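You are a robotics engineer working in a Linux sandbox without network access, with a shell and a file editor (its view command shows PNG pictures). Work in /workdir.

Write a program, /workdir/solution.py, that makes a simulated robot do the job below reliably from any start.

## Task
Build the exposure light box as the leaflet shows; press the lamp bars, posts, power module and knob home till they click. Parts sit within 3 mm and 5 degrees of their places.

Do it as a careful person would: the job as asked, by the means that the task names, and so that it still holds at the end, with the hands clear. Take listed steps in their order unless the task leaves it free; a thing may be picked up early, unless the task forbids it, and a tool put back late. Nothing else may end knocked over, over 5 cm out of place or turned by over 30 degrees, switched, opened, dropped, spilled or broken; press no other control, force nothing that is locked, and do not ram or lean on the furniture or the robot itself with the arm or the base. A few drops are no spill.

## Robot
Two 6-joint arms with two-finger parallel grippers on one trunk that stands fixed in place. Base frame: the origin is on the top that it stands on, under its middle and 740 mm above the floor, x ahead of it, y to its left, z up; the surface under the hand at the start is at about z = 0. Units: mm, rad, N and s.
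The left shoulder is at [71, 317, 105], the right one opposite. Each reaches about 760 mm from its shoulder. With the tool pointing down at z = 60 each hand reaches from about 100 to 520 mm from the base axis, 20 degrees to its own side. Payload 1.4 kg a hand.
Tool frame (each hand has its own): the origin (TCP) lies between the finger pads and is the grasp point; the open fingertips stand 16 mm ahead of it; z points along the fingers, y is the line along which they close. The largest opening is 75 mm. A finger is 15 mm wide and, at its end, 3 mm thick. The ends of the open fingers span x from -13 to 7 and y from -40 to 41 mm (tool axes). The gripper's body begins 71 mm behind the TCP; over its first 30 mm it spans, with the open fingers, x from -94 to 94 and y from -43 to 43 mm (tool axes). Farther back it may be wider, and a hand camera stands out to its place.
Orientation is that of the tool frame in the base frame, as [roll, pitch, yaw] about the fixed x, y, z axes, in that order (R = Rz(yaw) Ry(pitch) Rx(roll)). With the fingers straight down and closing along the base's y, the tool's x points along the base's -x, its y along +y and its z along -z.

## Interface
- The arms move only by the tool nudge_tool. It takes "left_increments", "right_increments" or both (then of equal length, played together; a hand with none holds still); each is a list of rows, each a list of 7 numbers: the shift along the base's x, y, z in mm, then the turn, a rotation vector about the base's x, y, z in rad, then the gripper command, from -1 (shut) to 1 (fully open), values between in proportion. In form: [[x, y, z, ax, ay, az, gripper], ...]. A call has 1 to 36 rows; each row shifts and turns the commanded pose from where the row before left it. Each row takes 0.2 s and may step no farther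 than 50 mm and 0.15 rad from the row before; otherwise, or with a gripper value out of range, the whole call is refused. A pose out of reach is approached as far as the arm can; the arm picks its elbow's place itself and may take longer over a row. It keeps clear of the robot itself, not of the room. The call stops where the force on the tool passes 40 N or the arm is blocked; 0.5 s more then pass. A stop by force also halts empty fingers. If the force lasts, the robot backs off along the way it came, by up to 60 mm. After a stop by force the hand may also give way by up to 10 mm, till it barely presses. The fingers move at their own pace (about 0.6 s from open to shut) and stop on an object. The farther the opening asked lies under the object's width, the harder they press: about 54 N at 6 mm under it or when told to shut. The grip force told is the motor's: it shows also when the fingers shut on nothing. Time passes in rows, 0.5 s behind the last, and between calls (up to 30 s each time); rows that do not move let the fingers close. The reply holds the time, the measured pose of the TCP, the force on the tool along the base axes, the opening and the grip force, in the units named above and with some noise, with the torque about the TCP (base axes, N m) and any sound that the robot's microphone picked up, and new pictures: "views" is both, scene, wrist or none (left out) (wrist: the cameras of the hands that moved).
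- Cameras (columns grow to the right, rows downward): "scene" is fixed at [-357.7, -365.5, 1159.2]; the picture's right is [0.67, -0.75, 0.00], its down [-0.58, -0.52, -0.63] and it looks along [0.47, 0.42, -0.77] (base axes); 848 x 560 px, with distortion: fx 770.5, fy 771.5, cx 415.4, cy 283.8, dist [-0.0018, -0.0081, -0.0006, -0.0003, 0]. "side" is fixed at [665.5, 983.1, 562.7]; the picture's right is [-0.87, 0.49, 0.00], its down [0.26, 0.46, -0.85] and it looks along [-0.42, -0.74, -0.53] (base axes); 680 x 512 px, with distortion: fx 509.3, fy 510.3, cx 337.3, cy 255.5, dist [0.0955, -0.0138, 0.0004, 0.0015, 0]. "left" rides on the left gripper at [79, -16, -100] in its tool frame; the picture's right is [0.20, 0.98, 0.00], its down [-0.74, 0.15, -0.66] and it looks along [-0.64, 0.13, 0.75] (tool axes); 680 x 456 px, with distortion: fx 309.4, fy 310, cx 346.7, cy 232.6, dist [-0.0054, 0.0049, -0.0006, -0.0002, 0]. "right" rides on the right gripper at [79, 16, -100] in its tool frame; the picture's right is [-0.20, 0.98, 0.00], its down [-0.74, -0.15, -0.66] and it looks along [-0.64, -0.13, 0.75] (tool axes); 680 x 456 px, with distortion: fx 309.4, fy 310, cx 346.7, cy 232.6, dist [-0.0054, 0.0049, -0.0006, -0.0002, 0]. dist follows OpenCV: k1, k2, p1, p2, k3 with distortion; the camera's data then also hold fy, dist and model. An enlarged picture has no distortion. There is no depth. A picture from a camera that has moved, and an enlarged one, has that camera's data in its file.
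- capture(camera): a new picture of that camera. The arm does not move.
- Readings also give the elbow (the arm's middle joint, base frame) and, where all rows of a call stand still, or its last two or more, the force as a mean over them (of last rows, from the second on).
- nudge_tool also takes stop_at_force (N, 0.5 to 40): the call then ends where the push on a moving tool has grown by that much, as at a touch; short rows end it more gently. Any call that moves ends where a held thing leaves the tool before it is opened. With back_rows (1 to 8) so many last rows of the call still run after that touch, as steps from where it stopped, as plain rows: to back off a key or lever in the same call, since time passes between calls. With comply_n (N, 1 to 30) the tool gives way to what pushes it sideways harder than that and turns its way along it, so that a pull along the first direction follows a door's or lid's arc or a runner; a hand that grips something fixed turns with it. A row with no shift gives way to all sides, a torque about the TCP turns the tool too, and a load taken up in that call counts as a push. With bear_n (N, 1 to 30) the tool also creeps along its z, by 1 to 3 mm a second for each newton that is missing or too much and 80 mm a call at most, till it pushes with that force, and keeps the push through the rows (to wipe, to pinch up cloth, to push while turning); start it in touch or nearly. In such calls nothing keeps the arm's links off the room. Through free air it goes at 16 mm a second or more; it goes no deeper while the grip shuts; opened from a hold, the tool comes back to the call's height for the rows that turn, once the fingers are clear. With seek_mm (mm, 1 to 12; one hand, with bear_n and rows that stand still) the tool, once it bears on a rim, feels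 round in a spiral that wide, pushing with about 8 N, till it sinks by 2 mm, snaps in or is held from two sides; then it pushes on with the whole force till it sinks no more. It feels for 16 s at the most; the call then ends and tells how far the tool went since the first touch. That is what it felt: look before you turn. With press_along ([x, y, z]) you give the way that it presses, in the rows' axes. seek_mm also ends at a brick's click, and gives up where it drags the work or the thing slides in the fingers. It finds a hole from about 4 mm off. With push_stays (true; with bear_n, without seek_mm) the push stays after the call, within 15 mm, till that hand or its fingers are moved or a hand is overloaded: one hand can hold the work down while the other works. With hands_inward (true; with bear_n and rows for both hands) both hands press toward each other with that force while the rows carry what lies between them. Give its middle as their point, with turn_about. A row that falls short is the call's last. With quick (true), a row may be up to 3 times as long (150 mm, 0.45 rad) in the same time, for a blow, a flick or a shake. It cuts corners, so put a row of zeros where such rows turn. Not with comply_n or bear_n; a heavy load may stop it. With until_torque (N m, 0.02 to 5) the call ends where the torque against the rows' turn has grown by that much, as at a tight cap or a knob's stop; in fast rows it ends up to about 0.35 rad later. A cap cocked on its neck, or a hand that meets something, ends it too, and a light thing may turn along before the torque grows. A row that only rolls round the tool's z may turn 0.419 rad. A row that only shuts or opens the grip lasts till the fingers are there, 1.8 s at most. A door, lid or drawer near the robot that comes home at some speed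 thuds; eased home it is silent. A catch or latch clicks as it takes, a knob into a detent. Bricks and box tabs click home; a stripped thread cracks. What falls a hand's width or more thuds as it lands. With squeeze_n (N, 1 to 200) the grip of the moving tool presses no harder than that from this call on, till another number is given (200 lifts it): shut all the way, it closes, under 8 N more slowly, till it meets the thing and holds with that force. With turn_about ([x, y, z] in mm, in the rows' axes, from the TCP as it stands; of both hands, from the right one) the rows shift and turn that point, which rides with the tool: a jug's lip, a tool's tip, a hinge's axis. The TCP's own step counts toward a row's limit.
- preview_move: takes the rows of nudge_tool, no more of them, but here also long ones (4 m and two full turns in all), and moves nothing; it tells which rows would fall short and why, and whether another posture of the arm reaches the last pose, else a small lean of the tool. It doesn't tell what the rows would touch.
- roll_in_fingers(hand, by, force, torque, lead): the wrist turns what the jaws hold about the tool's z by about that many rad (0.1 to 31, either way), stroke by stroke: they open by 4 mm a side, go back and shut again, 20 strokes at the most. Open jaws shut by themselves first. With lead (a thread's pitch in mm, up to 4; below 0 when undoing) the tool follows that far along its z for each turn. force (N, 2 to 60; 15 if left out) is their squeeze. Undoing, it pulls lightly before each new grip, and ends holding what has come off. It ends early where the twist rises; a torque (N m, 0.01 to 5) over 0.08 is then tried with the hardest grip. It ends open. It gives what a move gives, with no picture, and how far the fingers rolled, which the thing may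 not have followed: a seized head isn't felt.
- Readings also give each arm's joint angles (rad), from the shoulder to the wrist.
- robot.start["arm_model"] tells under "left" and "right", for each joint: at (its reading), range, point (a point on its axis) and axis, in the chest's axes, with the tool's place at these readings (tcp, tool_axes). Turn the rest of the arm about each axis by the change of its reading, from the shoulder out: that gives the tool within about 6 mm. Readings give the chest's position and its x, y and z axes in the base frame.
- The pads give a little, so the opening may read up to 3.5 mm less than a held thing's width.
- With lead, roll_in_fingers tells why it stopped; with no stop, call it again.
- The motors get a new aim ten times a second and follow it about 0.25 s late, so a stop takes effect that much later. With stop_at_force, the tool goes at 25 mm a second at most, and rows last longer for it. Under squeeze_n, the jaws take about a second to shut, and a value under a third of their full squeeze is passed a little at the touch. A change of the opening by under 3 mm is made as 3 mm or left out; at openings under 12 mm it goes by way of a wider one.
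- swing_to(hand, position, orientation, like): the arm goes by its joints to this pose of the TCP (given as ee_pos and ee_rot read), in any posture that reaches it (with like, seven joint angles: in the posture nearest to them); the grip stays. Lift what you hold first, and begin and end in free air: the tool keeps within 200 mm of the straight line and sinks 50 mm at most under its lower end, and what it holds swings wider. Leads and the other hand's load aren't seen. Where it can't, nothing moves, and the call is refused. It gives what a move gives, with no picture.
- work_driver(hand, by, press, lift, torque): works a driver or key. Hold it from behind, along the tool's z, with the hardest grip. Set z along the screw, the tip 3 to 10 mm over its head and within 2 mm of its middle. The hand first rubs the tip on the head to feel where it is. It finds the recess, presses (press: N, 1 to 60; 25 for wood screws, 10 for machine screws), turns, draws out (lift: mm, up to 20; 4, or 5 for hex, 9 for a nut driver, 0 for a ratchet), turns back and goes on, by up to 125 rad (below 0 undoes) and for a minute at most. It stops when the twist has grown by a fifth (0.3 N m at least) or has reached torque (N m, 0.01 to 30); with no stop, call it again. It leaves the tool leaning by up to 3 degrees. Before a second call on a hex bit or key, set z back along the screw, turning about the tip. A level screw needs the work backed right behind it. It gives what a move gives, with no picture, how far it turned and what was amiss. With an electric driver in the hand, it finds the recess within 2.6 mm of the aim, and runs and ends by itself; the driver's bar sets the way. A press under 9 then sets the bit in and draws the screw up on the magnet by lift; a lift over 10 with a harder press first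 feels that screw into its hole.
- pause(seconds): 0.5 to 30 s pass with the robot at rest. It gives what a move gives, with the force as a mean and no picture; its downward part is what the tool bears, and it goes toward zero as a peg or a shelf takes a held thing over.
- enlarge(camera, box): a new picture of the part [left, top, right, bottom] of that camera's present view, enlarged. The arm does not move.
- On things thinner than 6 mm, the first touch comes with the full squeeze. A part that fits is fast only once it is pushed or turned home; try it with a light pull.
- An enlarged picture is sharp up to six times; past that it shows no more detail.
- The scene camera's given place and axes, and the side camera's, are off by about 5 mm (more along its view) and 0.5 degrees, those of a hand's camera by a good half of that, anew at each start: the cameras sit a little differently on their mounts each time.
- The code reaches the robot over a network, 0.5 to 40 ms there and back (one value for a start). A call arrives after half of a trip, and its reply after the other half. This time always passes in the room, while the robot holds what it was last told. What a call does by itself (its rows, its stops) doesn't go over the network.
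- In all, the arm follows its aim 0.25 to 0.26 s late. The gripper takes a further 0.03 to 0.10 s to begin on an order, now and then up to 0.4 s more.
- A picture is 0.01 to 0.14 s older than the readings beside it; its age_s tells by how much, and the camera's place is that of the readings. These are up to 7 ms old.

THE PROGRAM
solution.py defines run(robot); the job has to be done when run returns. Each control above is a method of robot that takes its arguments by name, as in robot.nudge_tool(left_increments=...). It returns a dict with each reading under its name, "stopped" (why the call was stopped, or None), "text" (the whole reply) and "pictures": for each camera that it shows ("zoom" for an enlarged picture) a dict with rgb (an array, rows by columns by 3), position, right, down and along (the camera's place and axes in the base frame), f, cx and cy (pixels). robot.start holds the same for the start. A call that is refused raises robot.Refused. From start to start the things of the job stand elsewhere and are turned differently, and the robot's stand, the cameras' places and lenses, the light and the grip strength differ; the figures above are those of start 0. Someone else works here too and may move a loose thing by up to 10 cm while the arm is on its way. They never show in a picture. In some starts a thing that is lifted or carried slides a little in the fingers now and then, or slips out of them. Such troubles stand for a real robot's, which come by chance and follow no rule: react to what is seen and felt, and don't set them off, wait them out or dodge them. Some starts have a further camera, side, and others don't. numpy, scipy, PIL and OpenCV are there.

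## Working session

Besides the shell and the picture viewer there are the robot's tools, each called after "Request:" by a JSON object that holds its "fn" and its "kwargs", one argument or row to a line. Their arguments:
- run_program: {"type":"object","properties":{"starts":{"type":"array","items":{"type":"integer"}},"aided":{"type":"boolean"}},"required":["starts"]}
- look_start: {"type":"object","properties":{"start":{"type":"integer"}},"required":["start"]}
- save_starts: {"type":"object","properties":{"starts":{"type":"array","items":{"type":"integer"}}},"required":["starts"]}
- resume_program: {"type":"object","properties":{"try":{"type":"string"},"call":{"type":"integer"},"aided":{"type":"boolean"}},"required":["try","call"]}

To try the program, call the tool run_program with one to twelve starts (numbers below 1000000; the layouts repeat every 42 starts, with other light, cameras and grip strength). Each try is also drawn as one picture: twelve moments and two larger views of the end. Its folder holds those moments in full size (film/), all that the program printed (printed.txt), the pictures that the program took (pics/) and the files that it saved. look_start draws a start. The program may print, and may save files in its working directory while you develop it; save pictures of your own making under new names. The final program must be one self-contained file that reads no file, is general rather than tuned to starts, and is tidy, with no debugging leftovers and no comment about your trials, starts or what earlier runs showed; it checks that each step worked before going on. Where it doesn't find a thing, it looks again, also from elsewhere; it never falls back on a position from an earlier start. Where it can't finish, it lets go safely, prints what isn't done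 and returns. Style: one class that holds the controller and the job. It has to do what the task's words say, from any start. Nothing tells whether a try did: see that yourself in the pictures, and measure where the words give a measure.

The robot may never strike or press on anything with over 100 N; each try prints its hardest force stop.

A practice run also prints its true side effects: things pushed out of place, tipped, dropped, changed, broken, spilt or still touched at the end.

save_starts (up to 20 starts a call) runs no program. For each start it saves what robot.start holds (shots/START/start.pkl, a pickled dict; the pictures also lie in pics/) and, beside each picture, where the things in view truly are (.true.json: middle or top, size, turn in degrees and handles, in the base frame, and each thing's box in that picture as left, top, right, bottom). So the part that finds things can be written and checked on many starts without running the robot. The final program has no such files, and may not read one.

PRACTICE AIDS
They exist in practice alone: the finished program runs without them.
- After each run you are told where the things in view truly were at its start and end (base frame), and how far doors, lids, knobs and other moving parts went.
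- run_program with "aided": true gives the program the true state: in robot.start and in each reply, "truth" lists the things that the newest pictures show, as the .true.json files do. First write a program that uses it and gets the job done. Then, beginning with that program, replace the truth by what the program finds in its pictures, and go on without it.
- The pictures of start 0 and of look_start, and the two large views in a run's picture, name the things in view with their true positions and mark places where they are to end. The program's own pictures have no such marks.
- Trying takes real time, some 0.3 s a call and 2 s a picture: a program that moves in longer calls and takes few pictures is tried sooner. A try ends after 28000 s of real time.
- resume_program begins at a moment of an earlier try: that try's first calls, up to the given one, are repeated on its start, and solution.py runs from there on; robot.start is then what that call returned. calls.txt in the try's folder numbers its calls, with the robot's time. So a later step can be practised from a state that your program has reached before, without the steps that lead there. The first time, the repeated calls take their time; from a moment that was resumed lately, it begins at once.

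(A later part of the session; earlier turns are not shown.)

```bash
cd /workdir && cat src/d_vision.py src/e_search.py
```

```text
# ---------------------------------------------------------------- pictures

# Doubts about a pose, as shifts and turns in kit axes.
ROUGHLY, CLOSELY = (5, 5, 1.5, 0.04, 0.04, 0.1), (2, 2, 1.5, 0.03, 0.03, 0.03)
HAND_DOUBT, FIXED_DOUBT = np.diag(np.repeat((2.2, 0.007), 3)), np.diag(np.repeat((1.2, 0.002), 3))


def shot_of(picture):
    """A picture with its camera's data and its colour gradients."""
    axes = np.array([picture[k] for k in ('right', 'down', 'along')], float).T
    image = cv2.GaussianBlur(np.asarray(picture['rgb'], np.float32), (0, 0), 0.8)
    dist = picture.get('dist')
    shot = Record(pose=pose(picture['position'], Rotation.from_matrix(axes).as_matrix()), image=image,
                  focal=np.array([picture['f'], picture.get('fy') or picture['f']]),
                  centre=np.array([picture['cx'], picture['cy']]) - 0.5,
                  dist=np.zeros(5) if dist is None else np.array(dist, float),
                  size=np.array(image.shape[1::-1]), hidden=np.zeros(image.shape[:2], np.uint8), bodies=[],
                  gx=cv2.Sobel(image, cv2.CV_32F, 1, 0, scale=0.125), gy=cv2.Sobel(image, cv2.CV_32F, 0, 1, scale=0.125))
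    shot.noise = max(0.35, float(np.percentile(np.linalg.norm(shot.gx[::3, ::3], axis=2), 40)))
    shot.white = np.percentile(image[::4, ::4], 95, axis=(0, 1)).astype(np.float32) + 1
    return shot


def project(shot, P):
    """Pixels of points in the camera's axes."""
    xy = P[..., :2] / np.maximum(P[..., 2:], 1.0)
    x, y = np.clip(xy[..., 0], -2, 2), np.clip(xy[..., 1], -2, 2)
    k1, k2, p1, p2, k3 = shot.dist
    r = np.minimum(x * x + y * y, 2.2)
    bend = np.stack([2 * p1 * x * y + p2 * (r + 2 * x * x), 2 * p2 * x * y + p1 * (r + 2 * y * y)], -1)
    return (xy * (1 + r * (k1 + r * (k2 + r * k3)))[..., None] + bend) * shot.focal + shot.centre


def fineness(shot, point):
    """Pixels per mm at a point."""
    return shot.focal[0] / np.linalg.norm(point - shot.pose[:3, 3], axis=-1)


def sample(image, uv, mode=cv2.INTER_LINEAR):
    """The image's values at pixels uv (rows, columns, 2)."""
    return cv2.remap(image, np.ascontiguousarray(np.clip(uv, -9999, 9999), np.float32), None, mode)


def in_view(shot, P, border=4, cover=2):
    """Which points, in the camera's axes, lie in the picture and aren't behind an arm (2) or also a finger (1)."""
    uv = project(shot, P)
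    ok = (P[..., 2] > 25) & (uv >= border).all(-1) & (uv < shot.size - border - 1).all(-1)
    px = np.where(ok[..., None], uv + 0.5, 0).astype(int)
    return ok & (shot.hidden[px[..., 1], px[..., 0]] < cover)


def blocked(eye, P, bodies, shrink=0.25):
    """Which lines of sight from eye to the points P pass through bodies, given as (pose, boxes)."""
    hit = np.zeros(len(P), bool)
    for T, boxes in bodies:
        back = inv(T)
        o = carry(back, eye)
        d = carry(back, P) - o
        d = 1 / np.where(np.abs(d) < 1e-9, 1e-9, d)[:, None]
        mid, half = (boxes[:, :3] - o) * d, (boxes[:, 3:] - shrink) * np.abs(d)
        near, far = (mid - half).max(-1), (mid + half).min(-1)
        hit |= ((near < far) & (far > 0) & (near < 1)).any(-1)
    return hit


def showing(shot, form, T, bodies=()):
    """Indices of the edge points of a shape at pose T that the picture should show."""
    eye = shot.pose[:3, 3]
    sight = unit(carry(inv(T), eye) - form.points)
    a, b = (sight * form.face).sum(1), (sight * form.other).sum(1)
    outline = (a * b < 0) & ((np.maximum(a, b) > 0.03) | form.smooth)
    crease = (np.minimum(a, b) >= 0) & (np.maximum(a, b) > 0.15) & ~form.smooth
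    ok = (outline | crease) & (np.abs((sight * form.along).sum(1)) < 0.97)
    ok &= in_view(shot, carry(inv(shot.pose) @ T, form.points))
    i = np.flatnonzero(ok)
    return i[~blocked(eye, carry(T, form.points[i]), [(T, form.boxes), *shot.bodies, *bodies])]


def drawn(shot, form, index, T):
    """Pixels and picture normals of edge points, for the shape's pose T in the camera's axes."""
    P = carry(T, form.points[index])
    uv = project(shot, P)
    t = unit(project(shot, P + 0.2 * form.along[index] @ T[:3, :3].T) - uv)
    return uv, np.c_[-t[:, 1], t[:, 0]]


def edge_profiles(shot, form, index, C, reach):
    """How clearly an edge of the right direction lies at each pixel across the edge points, up to reach pixels off.

    Also gives the exact offsets of those edges, and how much each point counts, which is less where they crowd.
    """
    uv, normal = drawn(shot, form, index, C)
    steps = np.arange(-np.ceil(reach) - 1, np.ceil(reach) + 2)
    at = uv[:, None] + steps[:, None] * normal[:, None]
    gx, gy = sample(shot.gx, at, cv2.INTER_CUBIC), sample(shot.gy, at, cv2.INTER_CUBIC)
    nx, ny = normal[:, :1, None], normal[:, 1:, None]
    across, along = gx * nx + gy * ny, gy * nx - gx * ny
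    tone = form.tone[index]
    strength = np.where(tone.any(1)[:, None], (across * tone[:, None]).sum(2), np.linalg.norm(across, axis=2))
    clean = np.maximum(strength - 1.2 * np.linalg.norm(along, axis=2) - 1.2 * shot.noise, 0)[:, 1:-1]
    low, mid, high = strength[:, :-2], strength[:, 1:-1], strength[:, 2:]
    offsets = steps[1:-1] + np.clip(0.5 * (high - low) / np.maximum(2 * mid - low - high, 1e-6), -1, 1)
    spacing = np.linalg.norm(np.diff(uv, axis=0), axis=1)
    return (clean / (clean + 4 * shot.noise + 2) * (mid >= low) * (mid > high), offsets,
            np.minimum(np.r_[spacing, 5], np.r_[5, spacing]).clip(0, 5) / 5)


def match_edges(shot, form, index, C, reach):
    """For each edge point, the offset and the clearness of the best picture edge within reach, and its weight."""
    clear, offsets, room = edge_profiles(shot, form, index, C, reach)
    best = np.arange(len(index)), (clear * np.exp(-0.7 * (offsets / reach) ** 2)).argmax(1)
    return offsets[best], clear[best], room


def linearised(views, x):
    """For each view that shows its shape: what to match, its pixels per mm, and how far its edges move with x.

    A view is (shot, shape, function from the unknowns x to the shape's pose, bodies that may hide it).
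    """
    for shot, form, place, bodies in views:
        back, T = inv(shot.pose), place(x)
        index = showing(shot, form, T, bodies)
        if len(index) > 1:
            uv, normal = drawn(shot, form, index, back @ T)
            near = np.array([back @ place(x + d) for d in np.eye(len(x)) * 1e-4])
            P = form.points[index] @ np.swapaxes(near[:, :3, :3], 1, 2) + near[:, None, :3, 3]
            slopes = ((project(shot, P) - uv) * normal).sum(2).T / 1e-4
            yield (shot, form, index, back @ T), shot.focal[0] / np.linalg.norm(P[0].mean(0)), slopes


def hunt(views, spread):
    """The unknowns, anywhere within about twice their spread, that put most edges of the shapes on picture edges."""
    random, tables = np.random.default_rng(0), []
    for match, _, slopes in linearised(views, np.zeros(len(spread))):
        reach = int(np.clip(2.5 * np.linalg.norm(slopes * spread, axis=1).max(), 3, 150))
        clear, _, room = edge_profiles(*match, reach)
        some = random.permutation(len(room))[:350]
        votes = np.minimum(3 * clear[some], 1) * room[some, None] * len(room) / len(some)
        tables.append((np.float32(votes), np.float32(slopes[some] * spread), reach))
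    best = np.zeros((1, len(spread)), np.float32)
    for scatter, keep in ((1.2, 40), (0.3, 12), (0.12, 4), (0.05, 1)):
        tries = best[random.integers(len(best), size=1200)] + scatter * random.normal(size=(1200, len(spread)))
        tries = np.vstack([best, np.float32(tries)])
        score = -0.5 * (tries ** 2).sum(1)
        for votes, slopes, reach in tables:
            width = 2 * int(max(1, reach * scatter / 25)) + 1
            votes = cv2.blur(cv2.dilate(votes, np.ones((1, width))), (width, 1))
            at = np.clip(tries @ slopes.T + reach + 0.5, 0, 2 * reach).astype(int)
            score += votes[np.arange(len(votes)), at].sum(1)
        best = tries[np.argsort(-score)[:keep]]
    return best[0] * spread


def fit_edges(views, spread, reaches, x=0):
    """Fits unknowns x, of the given spread about zero, to picture edges within each reach (mm) in turn.

    Gives x and its covariance.
    """
    information = prior = np.diag(np.asarray(spread, float) ** -2)
    x = x + np.zeros(len(prior))
    for reach in reaches:
        rows = []
        for match, scale, slopes in linearised(views, x):
            pixels = max(2.0, reach * scale)
            offset, clear, room = match_edges(*match, pixels)
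            rows.append(np.c_[offset, clear * room, np.full(len(room), pixels), slopes])
        if rows:
            (offset, weight, pixels), J, step = np.vstack(rows).T[:3], np.vstack(rows)[:, 3:], 0 * x
            for narrowing in np.geomspace(1, 6, 5):
                miss = (J @ step - offset) / np.maximum(pixels / narrowing, 0.5)
                w = weight / (1 + miss ** 2) ** 2 / np.maximum(1.0, pixels / 3) ** 2
                information = J.T @ (J * w[:, None]) + prior
                step = np.linalg.solve(information, J.T @ (w * offset) - prior @ x)
            x = x + step
    return x, inv(information)


def support(shot, form, T, bodies=()):
    """How much of a shape's edges shows, the share that the picture bears out, and the share of its right colour."""
    index, C = showing(shot, form, T, bodies), inv(shot.pose) @ T
    if len(index) < 2:
        return 0.0, 0.0, 0.0
    slack = max(1.2, 0.4 * fineness(shot, T[:3, 3]))
    offset, clear, room = match_edges(shot, form, index, C, slack + 0.5)
    share = (np.minimum(clear * 4, 1) / (1 + (offset / slack) ** 4) * room).sum() / (room.sum() + 1)
    right = [[0.5]]
    for colour, box in form.paints:
        P = skin([box * (1, 1, 1, 0.8, 0.6, 0.6)], box[3:].max() / 5)
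        P = P[in_view(shot, carry(C, P), cover=1) & ~blocked(shot.pose[:3, 3], carry(T, P), bodies)]
        if len(P):
            right.append(colour_share(colour, sample(shot.image, project(shot, carry(C, P))[None])[0] / shot.white))
    return room.sum(), share, np.concatenate(right).mean()


def convincing(fit):
    """Whether a fit is believed. Gloss can hide a part's colour, so many good edges make up for that."""
    enough = 0.56 if fit.colour > 0.35 else 0.7 if fit.colour > 0.1 or fit.amount > 250 else 1
    return fit.amount > 25 and fit.share > enough


def credit(fit):
    """How well a fit is borne out; in doubt, a part is taken to stand upright."""
    return fit.evidence * (1.15 if fit.pose[2, 2] > 0.7 else 1)


def examine(form, T, shots, bodies, spread, frame=None, carrier=None):
    """Fits a shape from a guess in the shots that show it best, each of which may be aimed a little off.

    spread is the doubt about the guess, in the frame or else about the shape's middle in kit axes. The guess
    shares the error of the camera named as its carrier. Gives the pose, also in each camera's axes,
    and how well the shots bear it out.
    """
    middle = carry(T, form.points.mean(0))
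    worth = [len(showing(shot, form, T, bodies)) * min(fineness(shot, middle), 2.5) for shot in shots]
    shots = [shots[i] for i in np.argsort(worth)[::-1][:4] if worth[i] > 0]
    frame = pose(middle) if frame is None else frame
    local = inv(frame) @ T
    errors = [shot.doubt @ np.eye(6, 6 + 6 * len(shots), 6 + 6 * k) for k, shot in enumerate(shots)]
    shared = sum((e for e, shot in zip(errors, shots) if shot.name == carrier), np.zeros((6, 6 + 6 * len(shots))))
    place = lambda x, error=0: turned(nudged(frame, x[:6]) @ local, (error - shared) @ x, middle)
    views = [(shot, form, functools.partial(place, error=e), bodies) for e, shot in zip(errors, shots)]
    spread = np.r_[spread, np.ones(6 * len(shots))]
    x, covariance = fit_edges(views, spread, (2.5, 1.5, 1, 0.5), hunt(views, spread))
    amount, share, colour = np.reshape([support(s, form, where(x), bodies) for s, _, where, _ in views], (-1, 3)).T
    shares = share.tolist()
    share, colour = (float(amount @ v / (amount.sum() + 1)) for v in (share, colour))
    lever = np.array([motion(place(x), place(x + d)) / 1e-4 for d in np.eye(len(x)) * 1e-4])
    return Record(pose=place(x), seen={s.name: inv(s.pose) @ where(x) for s, _, where, _ in views},
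                  views=[(s.name, round(a), round(h, 2), (e @ x)[:3].round(1).tolist()) for e, s, a, h in zip(errors, shots, amount, shares)],
                  share=share, colour=colour, amount=amount.sum(), doubt=np.sqrt(np.diag(lever.T @ covariance @ lever)),
                  evidence=amount.sum() * (share - 0.25) * min(colour, 0.55))


def plan_view(shots, middle, half, cell, relief=True):
    """The pictures laid over each other as seen from above; with relief, heights count from the ground.

    Gives the cells' places as complex numbers, and a function of a height and a colour's name (or 'edge')
    that tells the spectrum of how much of it is there. An edge's direction counts twice in its phase.
    """
    counts = [fft.next_fast_len(int(2 * h / cell)) for h in half]
    x, y = np.meshgrid(*[(c + (np.arange(n) - n / 2) * cell).astype(np.float32) for c, n in zip(middle, counts)])
    base = ground(np.dstack([x, y])) * relief

    @functools.lru_cache(2)
    def slices(z):
        found = []
        for shot in shots:
            P = carry(inv(shot.pose), np.dstack([x, y, base + z])).astype(np.float32)
            seen = cv2.erode(in_view(shot, P, cover=1).astype(np.uint8), np.ones((3, 3)))
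            if seen.any():
                far = np.linalg.norm(P, axis=2)
                fine = shot.focal[0] / far
                image = cv2.GaussianBlur(shot.image, (0, 0), max(0.3, 0.3 * cell * np.median(fine[seen > 0])))
                weight = seen * (max(shot.pose[2, 3] - z, 1) / far) ** 2 * np.minimum(fine, 1)
                found.append((sample(image, project(shot, P)) / shot.white, weight.astype(np.float32)))
        return found

    @functools.lru_cache(None)
    def layer(z, what):
        total, weights = np.zeros(x.shape, np.complex64), 0.03
        for rgb, weight in slices(z):
            if what == 'edge':
                tone = np.log(rgb + 0.08)
                slope = (cv2.Scharr(tone, -1, 1, 0) + 1j * cv2.Scharr(tone, -1, 0, 1)) / 32
                value = -(slope ** 2).sum(2) / ((np.abs(slope) ** 2).sum(2) + 0.008)
            else:
                value = colour_share(what, rgb)
            total, weights = total + value * weight, weights + weight
        return fft.fft2((total / weights).astype(np.complex64))

    return Record(places=x + 1j * y, layer=layer, cell=cell)


def probes(form, T, cell):
    """What a plan view shows of a shape at pose T: for each height and layer, places and their weights."""
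    R, spot = T[:3, :3], lambda P: P[:, 0] + 1j * P[:, 1]
    P, along = carry(T, form.points), form.along @ R.T
    spacing = np.linalg.norm(np.diff(P, axis=0), axis=1)
    length = np.minimum(np.r_[spacing, 4], np.r_[4, spacing])
    length *= (np.maximum(form.face @ R[2], form.other @ R[2]) > 0.7) & (np.abs(along[:, 2]) < 0.7) & ~form.smooth
    level = np.round(P[:, 2] / 4) * 4
    found = [(z, 'edge', spot(P[level == z]), (spot(along).conj() ** 2 * length / length.sum())[level == z])
             for z in np.unique(level) if length[level == z].sum() > 0.12 * length.sum()]
    for colour in dict(form.paints):
        boxes = [box for name, box in form.paints if name == colour]
        low, high = np.percentile(carry(T, skin(boxes, 999)), (0, 100), axis=0)
        z = np.round((0.25 * low[2] + 0.75 * high[2]) / 4) * 4
        grid = np.mgrid[low[0] - 12:high[0] + 12:cell / 2, low[1] - 12:high[1] + 12:cell / 2].reshape(2, -1).T
        local = carry(inv(T), np.c_[grid, np.full(len(grid), (low[2] + high[2]) / 2)])
        away = np.min([box_distance(local, box) for box in boxes], 0)
        inside, around = away < 0, (away > 4) & (away < 12)
        weight = (inside / inside.sum() - 0.6 * around / around.sum()) / len(dict(form.paints))
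        found.append((z, colour, spot(grid)[inside | around], weight[inside | around]))
    return sorted(found, key=lambda probe: probe[0])


def sweep(plan, form, T, count, span=2 * np.pi):
    """The likeliest poses, with their scores, of a shape that lies as at T but shifted and turned on the table."""
    wanted, size = probes(form, T, plan.cell), plan.places.shape
    radius = np.linalg.norm(carry(T, form.points)[:, :2], axis=1).max()
    best, turn = np.full(size, -9.0), np.zeros(size)
    n = int(span * radius / (1.6 * plan.cell)) + 1
    for yaw in (np.arange(n) - (n - 1) / 2) * span / n:
        total = 0
        for z, what, at, weight in wanted:
            p = -at * np.exp(1j * yaw) / plan.cell
            kernel = np.zeros(size, np.complex64)
            np.add.at(kernel, (np.round(p.imag).astype(int) % size[0], np.round(p.real).astype(int) % size[1]),
                      (weight * (np.exp(-2j * yaw) if what == 'edge' else 1)).astype(np.complex64))
            total = total + fft.fft2(kernel) * plan.layer(z, what)
        score = fft.ifft2(total).real
        turn[score > best] = yaw
        best = np.maximum(best, score)
    peaks = np.flatnonzero(best >= cv2.dilate(best, np.ones((5, 5))))
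    return [(best.flat[i], flat(plan.places.flat[i].real, plan.places.flat[i].imag, 0, turn.flat[i]) @ T)
            for i in peaks[np.argsort(-best.flat[peaks])[:count]]]
```

```bash
cd /workdir && cat src/m_class.py src/n_look.py
```

```text
# ---------------------------------------------------------------- the controller and the job


class LightBoxBuilder:
    """Drives the two arms and builds the box. Poses are in kit axes, and joints are true ones unless called read."""

    def __init__(self, robot):
        self.robot = robot
        self.random = np.random.default_rng(1)
        self.plate, self.kinds = plate_shape(), kit_kinds()
        self.stand = np.eye(4)
        self.fixtures = [(np.eye(4), np.array([solid(0, 0, -40, 80, 3000, 3000), solid(800, 0, 0, 270, 600, 3000)]))]
        self.parts = [Record(kind=sort, pose=None, seat=None, seen_by=None) for sort in self.kinds for _ in sort.seats]
        self.heard, self.headroom, self.dither = '', 0, 0.0
        self.arms = {hand: Record(name=hand, error=np.zeros(24), stand=np.eye(4), sightings=[], bias=np.zeros(6),
                                  way=np.zeros(6), lead=np.zeros(6), grip=1.0, part=None) for hand in SIDE}
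        self.absorb(robot.start)
        self.cameras = {name: shot_of(picture) for name, picture in robot.start['pictures'].items()}
        for name, camera in self.cameras.items():
            camera.mount = inv(self.arms[name].read_pose) @ camera.pose if name in SIDE else camera.pose
        for arm in self.arms.values():
            arm.aim = arm.goal = arm.read

    # ------------------------------------------------------------ readings

    def absorb(self, reply):
        """Takes in a reply. The tool's pose is read more finely than the joints, so it refines them."""
        for hand, arm in self.arms.items():
            arm.read_pose = pose(reply[hand + '_ee_pos'], Rotation.from_euler('xyz', reply[hand + '_ee_rot']).as_matrix())
            q = joints_of(hand, reply[hand + '_joint angles'])
            J = jacobian(q) * np.repeat((15000, 2000), 3)[:, None]
            miss = motion(tool_pose(hand, q), arm.read_pose) * np.repeat((15, 2000), 3)
            arm.read = q + np.linalg.solve(J.T @ J + np.eye(6) * 700 ** 2, J.T @ miss)
            arm.force, arm.opening = np.array(reply[hand + '_ft_force']), reply[hand + '_opening']
            if arm.part:
                arm.part.pose = self.tool(arm) @ arm.hold
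        self.heard += str(reply.get('heard', ''))

    def joints(self, arm):
        return true_joints(arm.read, arm.error)

    def tool(self, arm, q=None):
        return arm.stand @ tool_pose(arm.name, self.joints(arm) if q is None else q)

    def solve(self, arm, T):
        """Joints for tool poses, and their room to the limits, both as they truly stand and as they are read."""
        q, room = solve_arm(arm.name, inv(arm.stand) @ T)
        read_room = solve_arm(arm.name, inv(arm.stand @ pose(EX * made_up(arm.error))) @ T, arm.error[:6])[1]
        return q, np.minimum(room, read_room)

    def other(self, arm):
        return next(a for a in self.arms.values() if a is not arm)

    # ------------------------------------------------------------ moving

    def send(self, arm, aims, **how):
        """Plays joint commands as rows of tool increments."""
        rows, last = [], arm.aim
        for aim in np.clip(aims, JOINT_LOW, JOINT_HIGH):
            d = motion(tool_pose(arm.name, last), tool_pose(arm.name, aim))
            n = int(max(np.linalg.norm(d[:3]) / 49, np.linalg.norm(d[3:]) / 0.148)) + 1
            rows += [np.r_[d / n, arm.grip].tolist()] * n
            last = aim
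        arm.aim = last
        for i in range(0, len(rows), 36):
            reply = self.robot.nudge_tool(**{arm.name + '_increments': rows[i:i + 36]}, **how)
            self.absorb(reply)
            stopped = reply['stopped'] or next((v for k, v in reply.items() if 'out of reach' in k), None)
            if stopped:
                arm.aim, arm.goal, (arm.bias, arm.way, arm.lead) = arm.read, arm.read, np.zeros((3, 6))
                raise RuntimeError(f'the {arm.name} arm was stopped: {stopped}')

    def follow(self, arm, path, rest=1, force=None, trust=1.0):
        """Goes along joints given row by row, leading each joint by its friction.

        With a force, the soft joints are led further, so that the fingertips come to push down with it.
        Without one the tool is in free air, and a share (trust) of what it falls short by is made up for from then on.
        """
        path, aims = np.asarray(path), []
        leads = np.linspace(arm.lead, (force or 0) * press_lead(path[-1]), len(path) + 1)[1:]
        for goal, lead in zip(read_joints(path, arm.error), leads):
            arm.way, arm.goal, arm.lead = np.clip(arm.way + (goal - arm.goal) / 0.003, -1, 1), goal, lead
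            aims.append(goal + arm.bias + arm.way * FRICTION_LAG + lead)
        self.send(arm, aims + aims[-1:] * rest)
        if force is None:
            arm.bias = arm.bias + trust * np.clip(arm.goal - arm.read, -0.06, 0.06)

    def straight(self, arm, T, pace=20, **how):
        """Moves the tool in a straight line."""
        begin = true_joints(arm.goal, arm.error)
        start = self.tool(arm, begin)
        d = gap(start, T)
        n = int(np.linalg.norm(d[:3]) / 8 + np.linalg.norm(d[3:]) / 0.05) + 1
        q, room = self.solve(arm, np.array([nudged(start, d * k / n) for k in range(1, n + 1)]))
        if room.min() < -0.06:
            raise RuntimeError(f'a pose is out of reach of the {arm.name} arm')
        self.follow(arm, paced(arm.name, [begin, *q], pace), **how)

    def settle(self, arm, T, trusts=(1, 0.5)):
        """Brings the tool to a pose in free air.

        The joints stick, have play and stop with some scatter, so they always take the same run-up,
        and their misses are averaged over several of them.
        """
        T = self.eased(arm, T)
        goal, above = self.solve(arm, np.array([T, shifted(T, EZ * 8)]))[0]
        back = above - goal + RUN_UP * np.sign(above - goal - 0.001)
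        for trust in trusts:
            self.follow(arm, goal + np.outer((1, 1, 0.5, 0), back), trust=trust)

    def bear(self, arm, force, rows=3):
        """Makes the fingertips push straight down where they are."""
        self.follow(arm, [self.joints(arm)] * rows, force=force)

    def fingers(self, arm, opening, rows=3, **how):
        arm.grip = float(np.clip(2 * opening / FULL_OPEN - 1, -1, 1))
        self.send(arm, [arm.aim] * rows, **how)

    # ------------------------------------------------------------ keeping clear

    def bodies(self, *without):
        """All that stands about, as (pose, boxes)."""
        lying = [(p.pose, p.kind.hull) for p in self.parts if p.pose is not None and not any(p is w for w in without)]
        return [*self.fixtures, (self.stand, MAST), *lying]

    def balls(self, arm, q=None, opening=None):
        middles, radii, T = robot_balls(arm.name, self.joints(arm) if q is None else q,
                                        arm.opening if opening is None else opening)
        return carry(arm.stand, middles), radii, arm.stand @ T

    def clearance(self, arm, q, opening, bodies, load=None, alone=False):
        """For each row of joints, the least distance of the arm and its load (points in tool axes) from anything."""
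        P, r, T = self.balls(arm, q, opening)
        foot = slice(len(HAND), len(HAND) + 6)
        room = ball_distance(P[:, HAND_CORE], r[HAND_CORE], P[:, foot], r[foot]) - 5
        Q, s, _ = self.balls(self.other(arm), parked(self.other(arm).name) if alone else None)
        near = np.r_[HAND_CORE, len(HAND):len(s)]
        moving = np.r_[:len(HAND), len(HAND) + 2:len(r)]
        P, r = P[:, moving], r[moving]
        if load is not None:
            P = np.concatenate([P, load @ np.swapaxes(T[:, :3, :3], 1, 2) + T[:, None, :3, 3]], 1)
            r = np.r_[r, np.ones(len(load))]
        return np.min([room, ball_distance(P, r, Q[near], s[near]) - 5, body_distance(P, r, bodies),
                       (P[..., 2] - r).min(1) - self.headroom], 0)

    def route(self, arm, goal):
        """A clear path by the joints to the goal, as its corners."""
        start, bodies = self.joints(arm), self.bodies(arm.part)
        load = None if arm.part is None else carry(arm.hold, arm.part.kind.skin)
        check = lambda q: self.clearance(arm, q, arm.opening, bodies, load)
        ends = check(np.array([start, goal])) - 2
        paths = [[start, goal]]
        for scale in np.geomspace(0.1, 0.9, 240):
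            detour = self.random.normal(size=(2, 6)) * (0.4, 0.5, 0.5, 0.5, 0.4, 0.4) - (0, 1, 0.2, 0, 0, 0)
            via = start + np.outer(np.sort(self.random.beta(0.5, 0.5, 2)), goal - start) + scale * detour
            paths.append([start, *np.clip(via, JOINT_LOW + 0.15, JOINT_HIGH - 0.1), goal])
        paths.sort(key=lambda corners: np.linalg.norm(np.diff(corners, axis=0), axis=1).sum())
        for margin, corners in itertools.product((25, 12, 4), paths if ends[1] > -2 else ()):
            q = np.vstack([np.linspace(a, b, int(np.abs(b - a).max() / 0.04) + 2) for a, b in zip(corners, corners[1:])])
            gone = np.abs(q[:, None] - np.array([start, goal])).max(2)
            need = np.minimum((np.minimum(ends, margin) + 4 * margin * gone).min(1), margin)
            if (check(q[2::5]) > need[2::5]).all() and (check(q) > need).all():
                return corners
        raise RuntimeError(f'no clear way for the {arm.name} arm')

    def travel(self, arm, goal, rest=1):
        """Takes the arm to the given joints round all things, after moving the other arm off if need be."""
        for last in (False, True):
            try:
                return self.follow(arm, paced(arm.name, self.route(arm, goal), 44 if arm.part is None else 34), rest)
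            except RuntimeError as trouble:
                trace('travel:', trouble)
                if last or not any(word in str(trouble) for word in ('no clear way', 'would meet')):
                    raise
                self.park(self.other(arm))

    def park(self, arm, *swing):
        goal = parked(arm.name, *swing)
        if np.abs(goal - self.joints(arm)).max() > 0.1:
            self.follow(arm, paced(arm.name, self.route(arm, goal), 44))

    # ------------------------------------------------------------ looking

    def eye(self, name, q=None):
        """The pose of a camera."""
        if name not in SIDE:
            return self.stand @ self.cameras[name].mount
        return self.tool(self.arms[name], q) @ nudged(self.cameras[name].mount, self.arms[name].error[12:18])

    def mask(self, shot, name, depth=np.inf):
        """Notes in a shot what the robot hides, as far as it is nearer than depth."""
        shot.hidden[:], shot.bodies = 0, []
        for arm in self.arms.values():
            P, r, T = self.balls(arm)
            boxes = finger_boxes(arm.opening)
            shot.bodies.append((T, boxes))
            for finger in np.split(boxes, 2):
                corners = carry(inv(shot.pose) @ T, skin(finger, 999, 1.5))
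                if corners[:, 2].min() > 5:
                    cv2.fillConvexPoly(shot.hidden, cv2.convexHull(project(shot, corners).astype(np.int32)), 1)
            P = carry(inv(shot.pose), P)
            solid_part = np.r_[HAND[:, 4] == 0, np.ones(len(r) - len(HAND), bool)]
            for i in np.flatnonzero(solid_part & (P[:, 2] > 1.5 * r + 10) & (P[:, 2] < depth + r)
                                    & (np.abs(P[:, :2]).max(1) < 2 * P[:, 2])):
                size = int(shot.focal[0] * (r[i] + 3) / P[i, 2])
                cv2.circle(shot.hidden, project(shot, P[i]).astype(int).tolist(), size, 2, -1)

    def picture(self, name, around=None):
        """A new shot, enlarged to the given points if they take up little of the view."""
        camera, eye, depth, box = self.cameras[name], self.eye(name), np.inf, None
        if around is not None:
            P = carry(inv(eye), around)
            uv, depth = np.clip(project(camera, P), 0, camera.size), P[:, 2].mean()
            half = camera.size / 2 * max((np.ptp(uv, axis=0) / camera.size).max(), 1 / 5)
            middle = np.clip((uv.min(0) + uv.max(0)) / 2, half, camera.size - half)
            if half[0] < 0.4 * camera.size[0]:
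                box = np.r_[middle - half, middle + half].round().astype(int).tolist()
        if box:
            shot = shot_of(self.robot.enlarge(camera=name, box=box)['pictures']['zoom'])
        else:
            shot = shot_of(self.robot.capture(camera=name)['pictures'][name])
        shot.name, shot.pose, shot.white = name, eye, camera.white
        shot.doubt = HAND_DOUBT if name in SIDE else FIXED_DOUBT
        self.mask(shot, name, depth)
        return shot

    def pictures(self, names, points, margin):
        """Shots of the points and their surroundings, from the named cameras and the fixed ones that see them."""
        around = np.vstack([points + margin * step for step in (EX, -EX, EY, -EY)])
        shots = []
        for name, camera in self.cameras.items():
            camera.pose = self.eye(name)
            P = carry(inv(camera.pose), points)
            self.mask(camera, name, P[:, 2].mean())
            if (name in names or name not in SIDE) and in_view(camera, P).mean() > 0.1:
                shots.append(self.register(self.picture(name, around), points.mean(0)))
        return shots

    def register(self, shot, spot):
        """Corrects a shot's pose by what it shows of the box so far, and notes the doubt that is left about a spot."""
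        hiding = lambda own: [(p.pose, p.kind.hull + (0, 0, 0, 1, 1, 1)) for p in self.parts
                              if p.pose is not None and p is not own]
        known = [(p.kind.form, p.pose, hiding(p) + [(np.eye(4), np.array([PLATE]))]) for p in self.parts
                 if p.seat is not None and p.kind.clicks] + [(self.plate, np.eye(4), hiding(None))]
        views = [(shot, form, functools.partial(turned, T, pivot=spot), bodies) for form, T, bodies in known
                 if len(showing(shot, form, T, bodies)) > 5]
        fits = []
        for spread in np.outer((1, 2, 3.5), np.diag(shot.doubt)):
            x, covariance = fit_edges(views, spread, (1.5, 0.7, 0), hunt(views, spread))
            amount, share, _ = np.reshape([support(s, form, place(x), b) for s, form, place, b in views], (-1, 3)).T
            fits.append((amount @ (share - 0.55), x, covariance, round(amount.sum()), round(amount @ share / (amount.sum() + 1), 2)))
            if amount @ (share - 0.75) >= 0:
                break
        evidence, x, covariance, *note = max(fits, key=lambda fit: fit[0])
        shot.note = shot.name, x[:3].round(1).tolist(), *note
        shot.evidence, shot.spot = evidence, spot
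        if evidence > 8:
            shot.pose = inv(turned(np.eye(4), x, spot)) @ shot.pose
            shot.doubt = np.linalg.cholesky(covariance + np.diag(np.repeat((0.15, 0.001), 3) ** 2))
        return shot

    def fit_plate(self, shot, T):
        """Fits the plate from a guess. Gives the fit's support, the pose as seen, and that pose's covariance."""
        for reaches in ((14, 9, 5, 3), (2, 0, 0)):
            view = (shot, self.plate, functools.partial(nudged, T), [])
            x, covariance = fit_edges([view], (25, 25, 25, 0.06, 0.06, 0.08), reaches)
            T = nudged(T, x)
        whole = min(1, len(showing(shot, self.plate, T)) / len(self.plate.points) / 0.6)
        return Record(share=support(shot, self.plate, T)[1] * whole, pose=T, covariance=covariance)

    def locate_plate(self, shot, middle=(0, -25), half=(280, 280), span=0.4):
        """The best fit of the plate anywhere in a part of the table."""
        plan = plan_view([shot], middle, half, 5, relief=False)
        best = self.fit_plate(shot, np.eye(4))
        for height in (0, 20, -20, None):
            if best.share < 0.92:
                guesses = ([best.pose @ pose(EY * y) for y in (-36, 36, -72, 72)] if height is None else
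                           [T for _, T in sweep(plan, self.plate, pose(EZ * height), 3, span)])
                best = max([best] + [self.fit_plate(shot, T) for T in guesses], key=lambda fit: fit.share)
        return best

    def balance(self, shot, T):
        """Takes the plate's top as the camera's white."""
        P = carry(inv(shot.pose) @ T, skin([solid(x, -25, PLATE_TOP, PLATE_TOP, 10, 220) for x in (-88, 88)], 10))
        P = P[in_view(shot, P, cover=1)]
        if len(P):
            shot.white[:] = np.percentile(sample(shot.image, project(shot, P)[None])[0], 65, axis=0)

    def find_plate(self):
        """Finds the base plate roughly, from any camera, and sets the kit's axes by it."""
        def fits():
            for swings in SWINGS:
                for arm, swing in zip(self.arms.values(), swings):
                    arm.grip = -0.7
                    self.park(arm, swing)
                for name in sorted(self.cameras, key=lambda n: n in SIDE):
                    yield self.locate_plate(self.picture(name), (450, 0), (480, 800), 2 * np.pi)

        found = next((fit for fit in fits() if fit.share > 0.72), None)
        if found is None:
            raise RuntimeError('the base plate was not found')
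        self.stand = inv(flat(*found.pose[:2, 3], 0, heading(found.pose)))
        for arm in self.arms.values():
            arm.stand = self.stand
        self.fixtures = [(np.eye(4), np.array([box])) for box in (TABLE, MAT, BACK_WALL, PLATE)] + [LEAFLET]

    def vantage(self, arm, points, worth, room, near=None, of=None, alone=True):
        """The clear posture from which the hand's camera sees the points best, and how good it is.

        worth gives that from the postures, from which points each sees, and from the lines of sight to them.
        If they are points of a part, what stands in front of them counts too.
        """
        camera, now = self.cameras[arm.name], self.joints(arm)
        camera.pose = self.eye(arm.name)
        self.mask(camera, arm.name, 150)
        toward = carry(inv(arm.stand), points) - ARM_FOOT[arm.name]
        q = self.random.uniform((-0.7, -0.8, -0.9, 0.2, -0.9, -1.8), (0.7, 1.2, 1.0, 1.42, 0.9, 1.8), (6000, 6))
        q[:, 0] = np.clip(q[:, 0] + self.random.choice(np.arctan2(toward[:, 1], toward[:, 0]), len(q)), -2.2, 2.2)
        if near is not None:
            scatter = self.random.normal(size=q.shape) * self.random.uniform(0.03, 0.4, (len(q), 1)) * (0.4, 1, 1, 1, 1, 1)
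            q = np.clip(near + scatter, JOINT_LOW + 0.1, JOINT_HIGH - 0.1)
        q[0] = now
        C = self.eye(arm.name, q).astype(np.float32)
        sight = points.astype(np.float32) - C[:, None, :3, 3]
        score = worth(q, in_view(camera, sight @ C[:, :3, :3], 15, 1), sight)
        score *= self.tool(arm, q)[:, 2, 3] > room + 25
        score *= np.exp(-0.08 * np.abs(q - now).max(1))
        best = np.argsort(-score)[:250]
        best = best[self.clearance(arm, q[best], arm.opening, self.bodies(), alone=alone) > room][:80]
        if not len(best):
            return now, 0.0
        if of is not None:
            P, r, _ = self.balls(self.other(arm))
            hiding = self.bodies(of)[3:] + [(np.eye(4), np.c_[P, np.outer(r, [0.9] * 3)])] * (not alone)
            score[best] *= [1.01 - blocked(eye, points, hiding).mean() for eye in C[best, :3, 3]]
        return q[best[score[best].argmax()]], score[best].max()

    def sight_plate(self, arm):
        """Looks at the plate from a posture unlike the earlier ones, and refits the arms' errors. Gives the shot."""
        before = [s.read for s in arm.sightings]
        spots = skin([solid(0, -25, PLATE_TOP, PLATE_TOP, 270, 270)], 70)[::2]

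        def worth(q, seen, sight):
            far = np.linalg.norm(sight.mean(1), axis=1)
            novel = np.min([np.linalg.norm((q - b) * (1, 1, 1, 1.5, 1.5, 0.7), axis=1) for b in before] or [1], 0)
            return seen.mean(1) ** 3 * -sight[:, 0, 2] / far / np.maximum(far, 300) * np.minimum(novel, 2.0) ** 1.5

        self.travel(arm, self.vantage(arm, spots, worth, 45)[0], rest=2)
        shot = self.picture(arm.name, spots * (1.25, 1.25, 1) if len(before) > 1 else None)
        fit = self.locate_plate(shot)
        share, T, covariance = fit.share, fit.pose, fit.covariance
        trace('sight', arm.name, share, gap(np.eye(4), T) * [1, 1, 1, 57, 57, 57], arm.read)
        if share < 0.78:
            return None
        self.balance(shot, T)
        shot.pose = inv(T) @ shot.pose
        self.refit(arm, shot.pose, covariance * 0.3, np.zeros(3))
        return shot

    def refit(self, arm, eye, covariance, spot):
        """Notes where the hand's camera is, with its covariance about a spot, and fits the arm's errors anew."""
        lever = np.stack([gap(eye, turned(eye, d, spot)) / 1e-4 for d in np.eye(6) * 1e-4], 1)
        doubt = lever @ covariance @ lever.T + np.diag(np.repeat((0.4, 0.002), 3) ** 2)
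        arm.sightings.append(Record(read=arm.read, eye=eye, weight=inv(np.linalg.cholesky(doubt))))
        own, foot = arm.sightings, pose(ARM_FOOT[arm.name])
        stand = lambda error: nudged(self.stand @ foot, error[18:]) @ inv(foot)

        def misses(u):
            error = u * ARM_SPREAD
            tools = stand(error) @ tool_pose(arm.name, true_joints(np.array([s.read for s in own]), error))
            off = gap(np.array([s.eye for s in own]), tools @ nudged(self.cameras[arm.name].mount, error[12:18]))
            return np.concatenate([u] + [s.weight @ d for s, d in zip(own, off)])

        fit = least_squares(misses, arm.error / ARM_SPREAD, loss='soft_l1', f_scale=2.5, max_nfev=25)
        arm.error = fit.x * ARM_SPREAD
        arm.stand = stand(arm.error)

    def calibrate(self):
        """Learns where the hands and all cameras truly are against the plate. Gives the shots taken."""
        shots = []
        for arm in sorted(self.arms.values(), key=lambda a: np.linalg.norm(carry(self.stand, ARM_FOOT[a.name]))):
            good = (shot for shot in (self.sight_plate(arm) for _ in range(14)) if shot)
            own = list(itertools.islice(good, 8))
            if len(own) < 4:
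                raise RuntimeError(f'the {arm.name} camera does not make out the plate')
            shots += own
            trace(arm.name, np.degrees(arm.error[:6]), np.degrees(arm.error[6:12]), arm.error[12:15], np.degrees(arm.error[15:18]), arm.error[18:21], np.degrees(arm.error[21:]))
            self.park(arm)
        waiting = [name for name in self.cameras if name not in SIDE]
        for swings in SWINGS[:3]:
            for arm, swing in zip(self.arms.values(), swings if waiting else ()):
                self.park(arm, swing)
            for name in list(waiting):
                shot = self.picture(name, skin([PLATE], 999, 50))
                fit = self.locate_plate(shot, span=0.05)
                trace(name, fit.share, gap(np.eye(4), fit.pose) * [1, 1, 1, 57, 57, 57])
                if fit.share > 0.78:
                    self.balance(shot, fit.pose)
                    self.cameras[name].mount = inv(fit.pose @ self.stand) @ shot.pose
                    waiting.remove(name)
        for name in waiting:
            del self.cameras[name]
        return shots

    def scan(self, shots, points, most):
        """Adds shots from the hands until the points on the table have all been seen well."""
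        def quality(seen, sight):
            far = np.linalg.norm(sight, axis=-1)
            return seen * (sight[..., 2] / far) ** 2 * np.minimum(400 / far, 1.2)

        def lacking():
            got = sum(quality(in_view(s, carry(inv(s.pose), points), cover=1), points - s.pose[:3, 3]) for s in shots)
            return np.exp(-2.0 * got) * np.ones(len(points))

        for _ in range(most):
            need = lacking()
            worth = lambda q, seen, sight: (1 - np.exp(-2.0 * quality(seen, sight))) @ need / len(points)
            (q, gain), arm = max(((self.vantage(arm, points, worth, 45), arm) for arm in self.arms.values()
                                  if arm.part is None), key=lambda option: option[0][1])
            trace('scan', arm.name, gain, need.mean(), need.max())
            if gain < 0.02:
                break
            self.park(self.other(arm))
            self.travel(arm, q, rest=2)
            shots.append(self.picture(arm.name))
        return shots

    def overview(self):
        """Enlarged shots of the whole table from the fixed cameras."""
        tiles = [skin([solid(x, -170, 0, 0, 460, 600)], 999) for x in (-400, 0, 400)]
        return [self.picture(name, tile) for name in self.cameras if name not in SIDE for tile in tiles]

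    def table_points(self):
        """Points over the part of the table that the arms can reach."""
        P = skin([solid(0, -170, 0, 0, 1400, 600)], 60)[::2]
        far = np.min([np.linalg.norm(P - carry(self.stand, foot), axis=1) for foot in ARM_FOOT.values()], 0)
        return P[(far < 740) & (far > 90) & (box_distance(P, np.array(PLATE)) > 1)]
```

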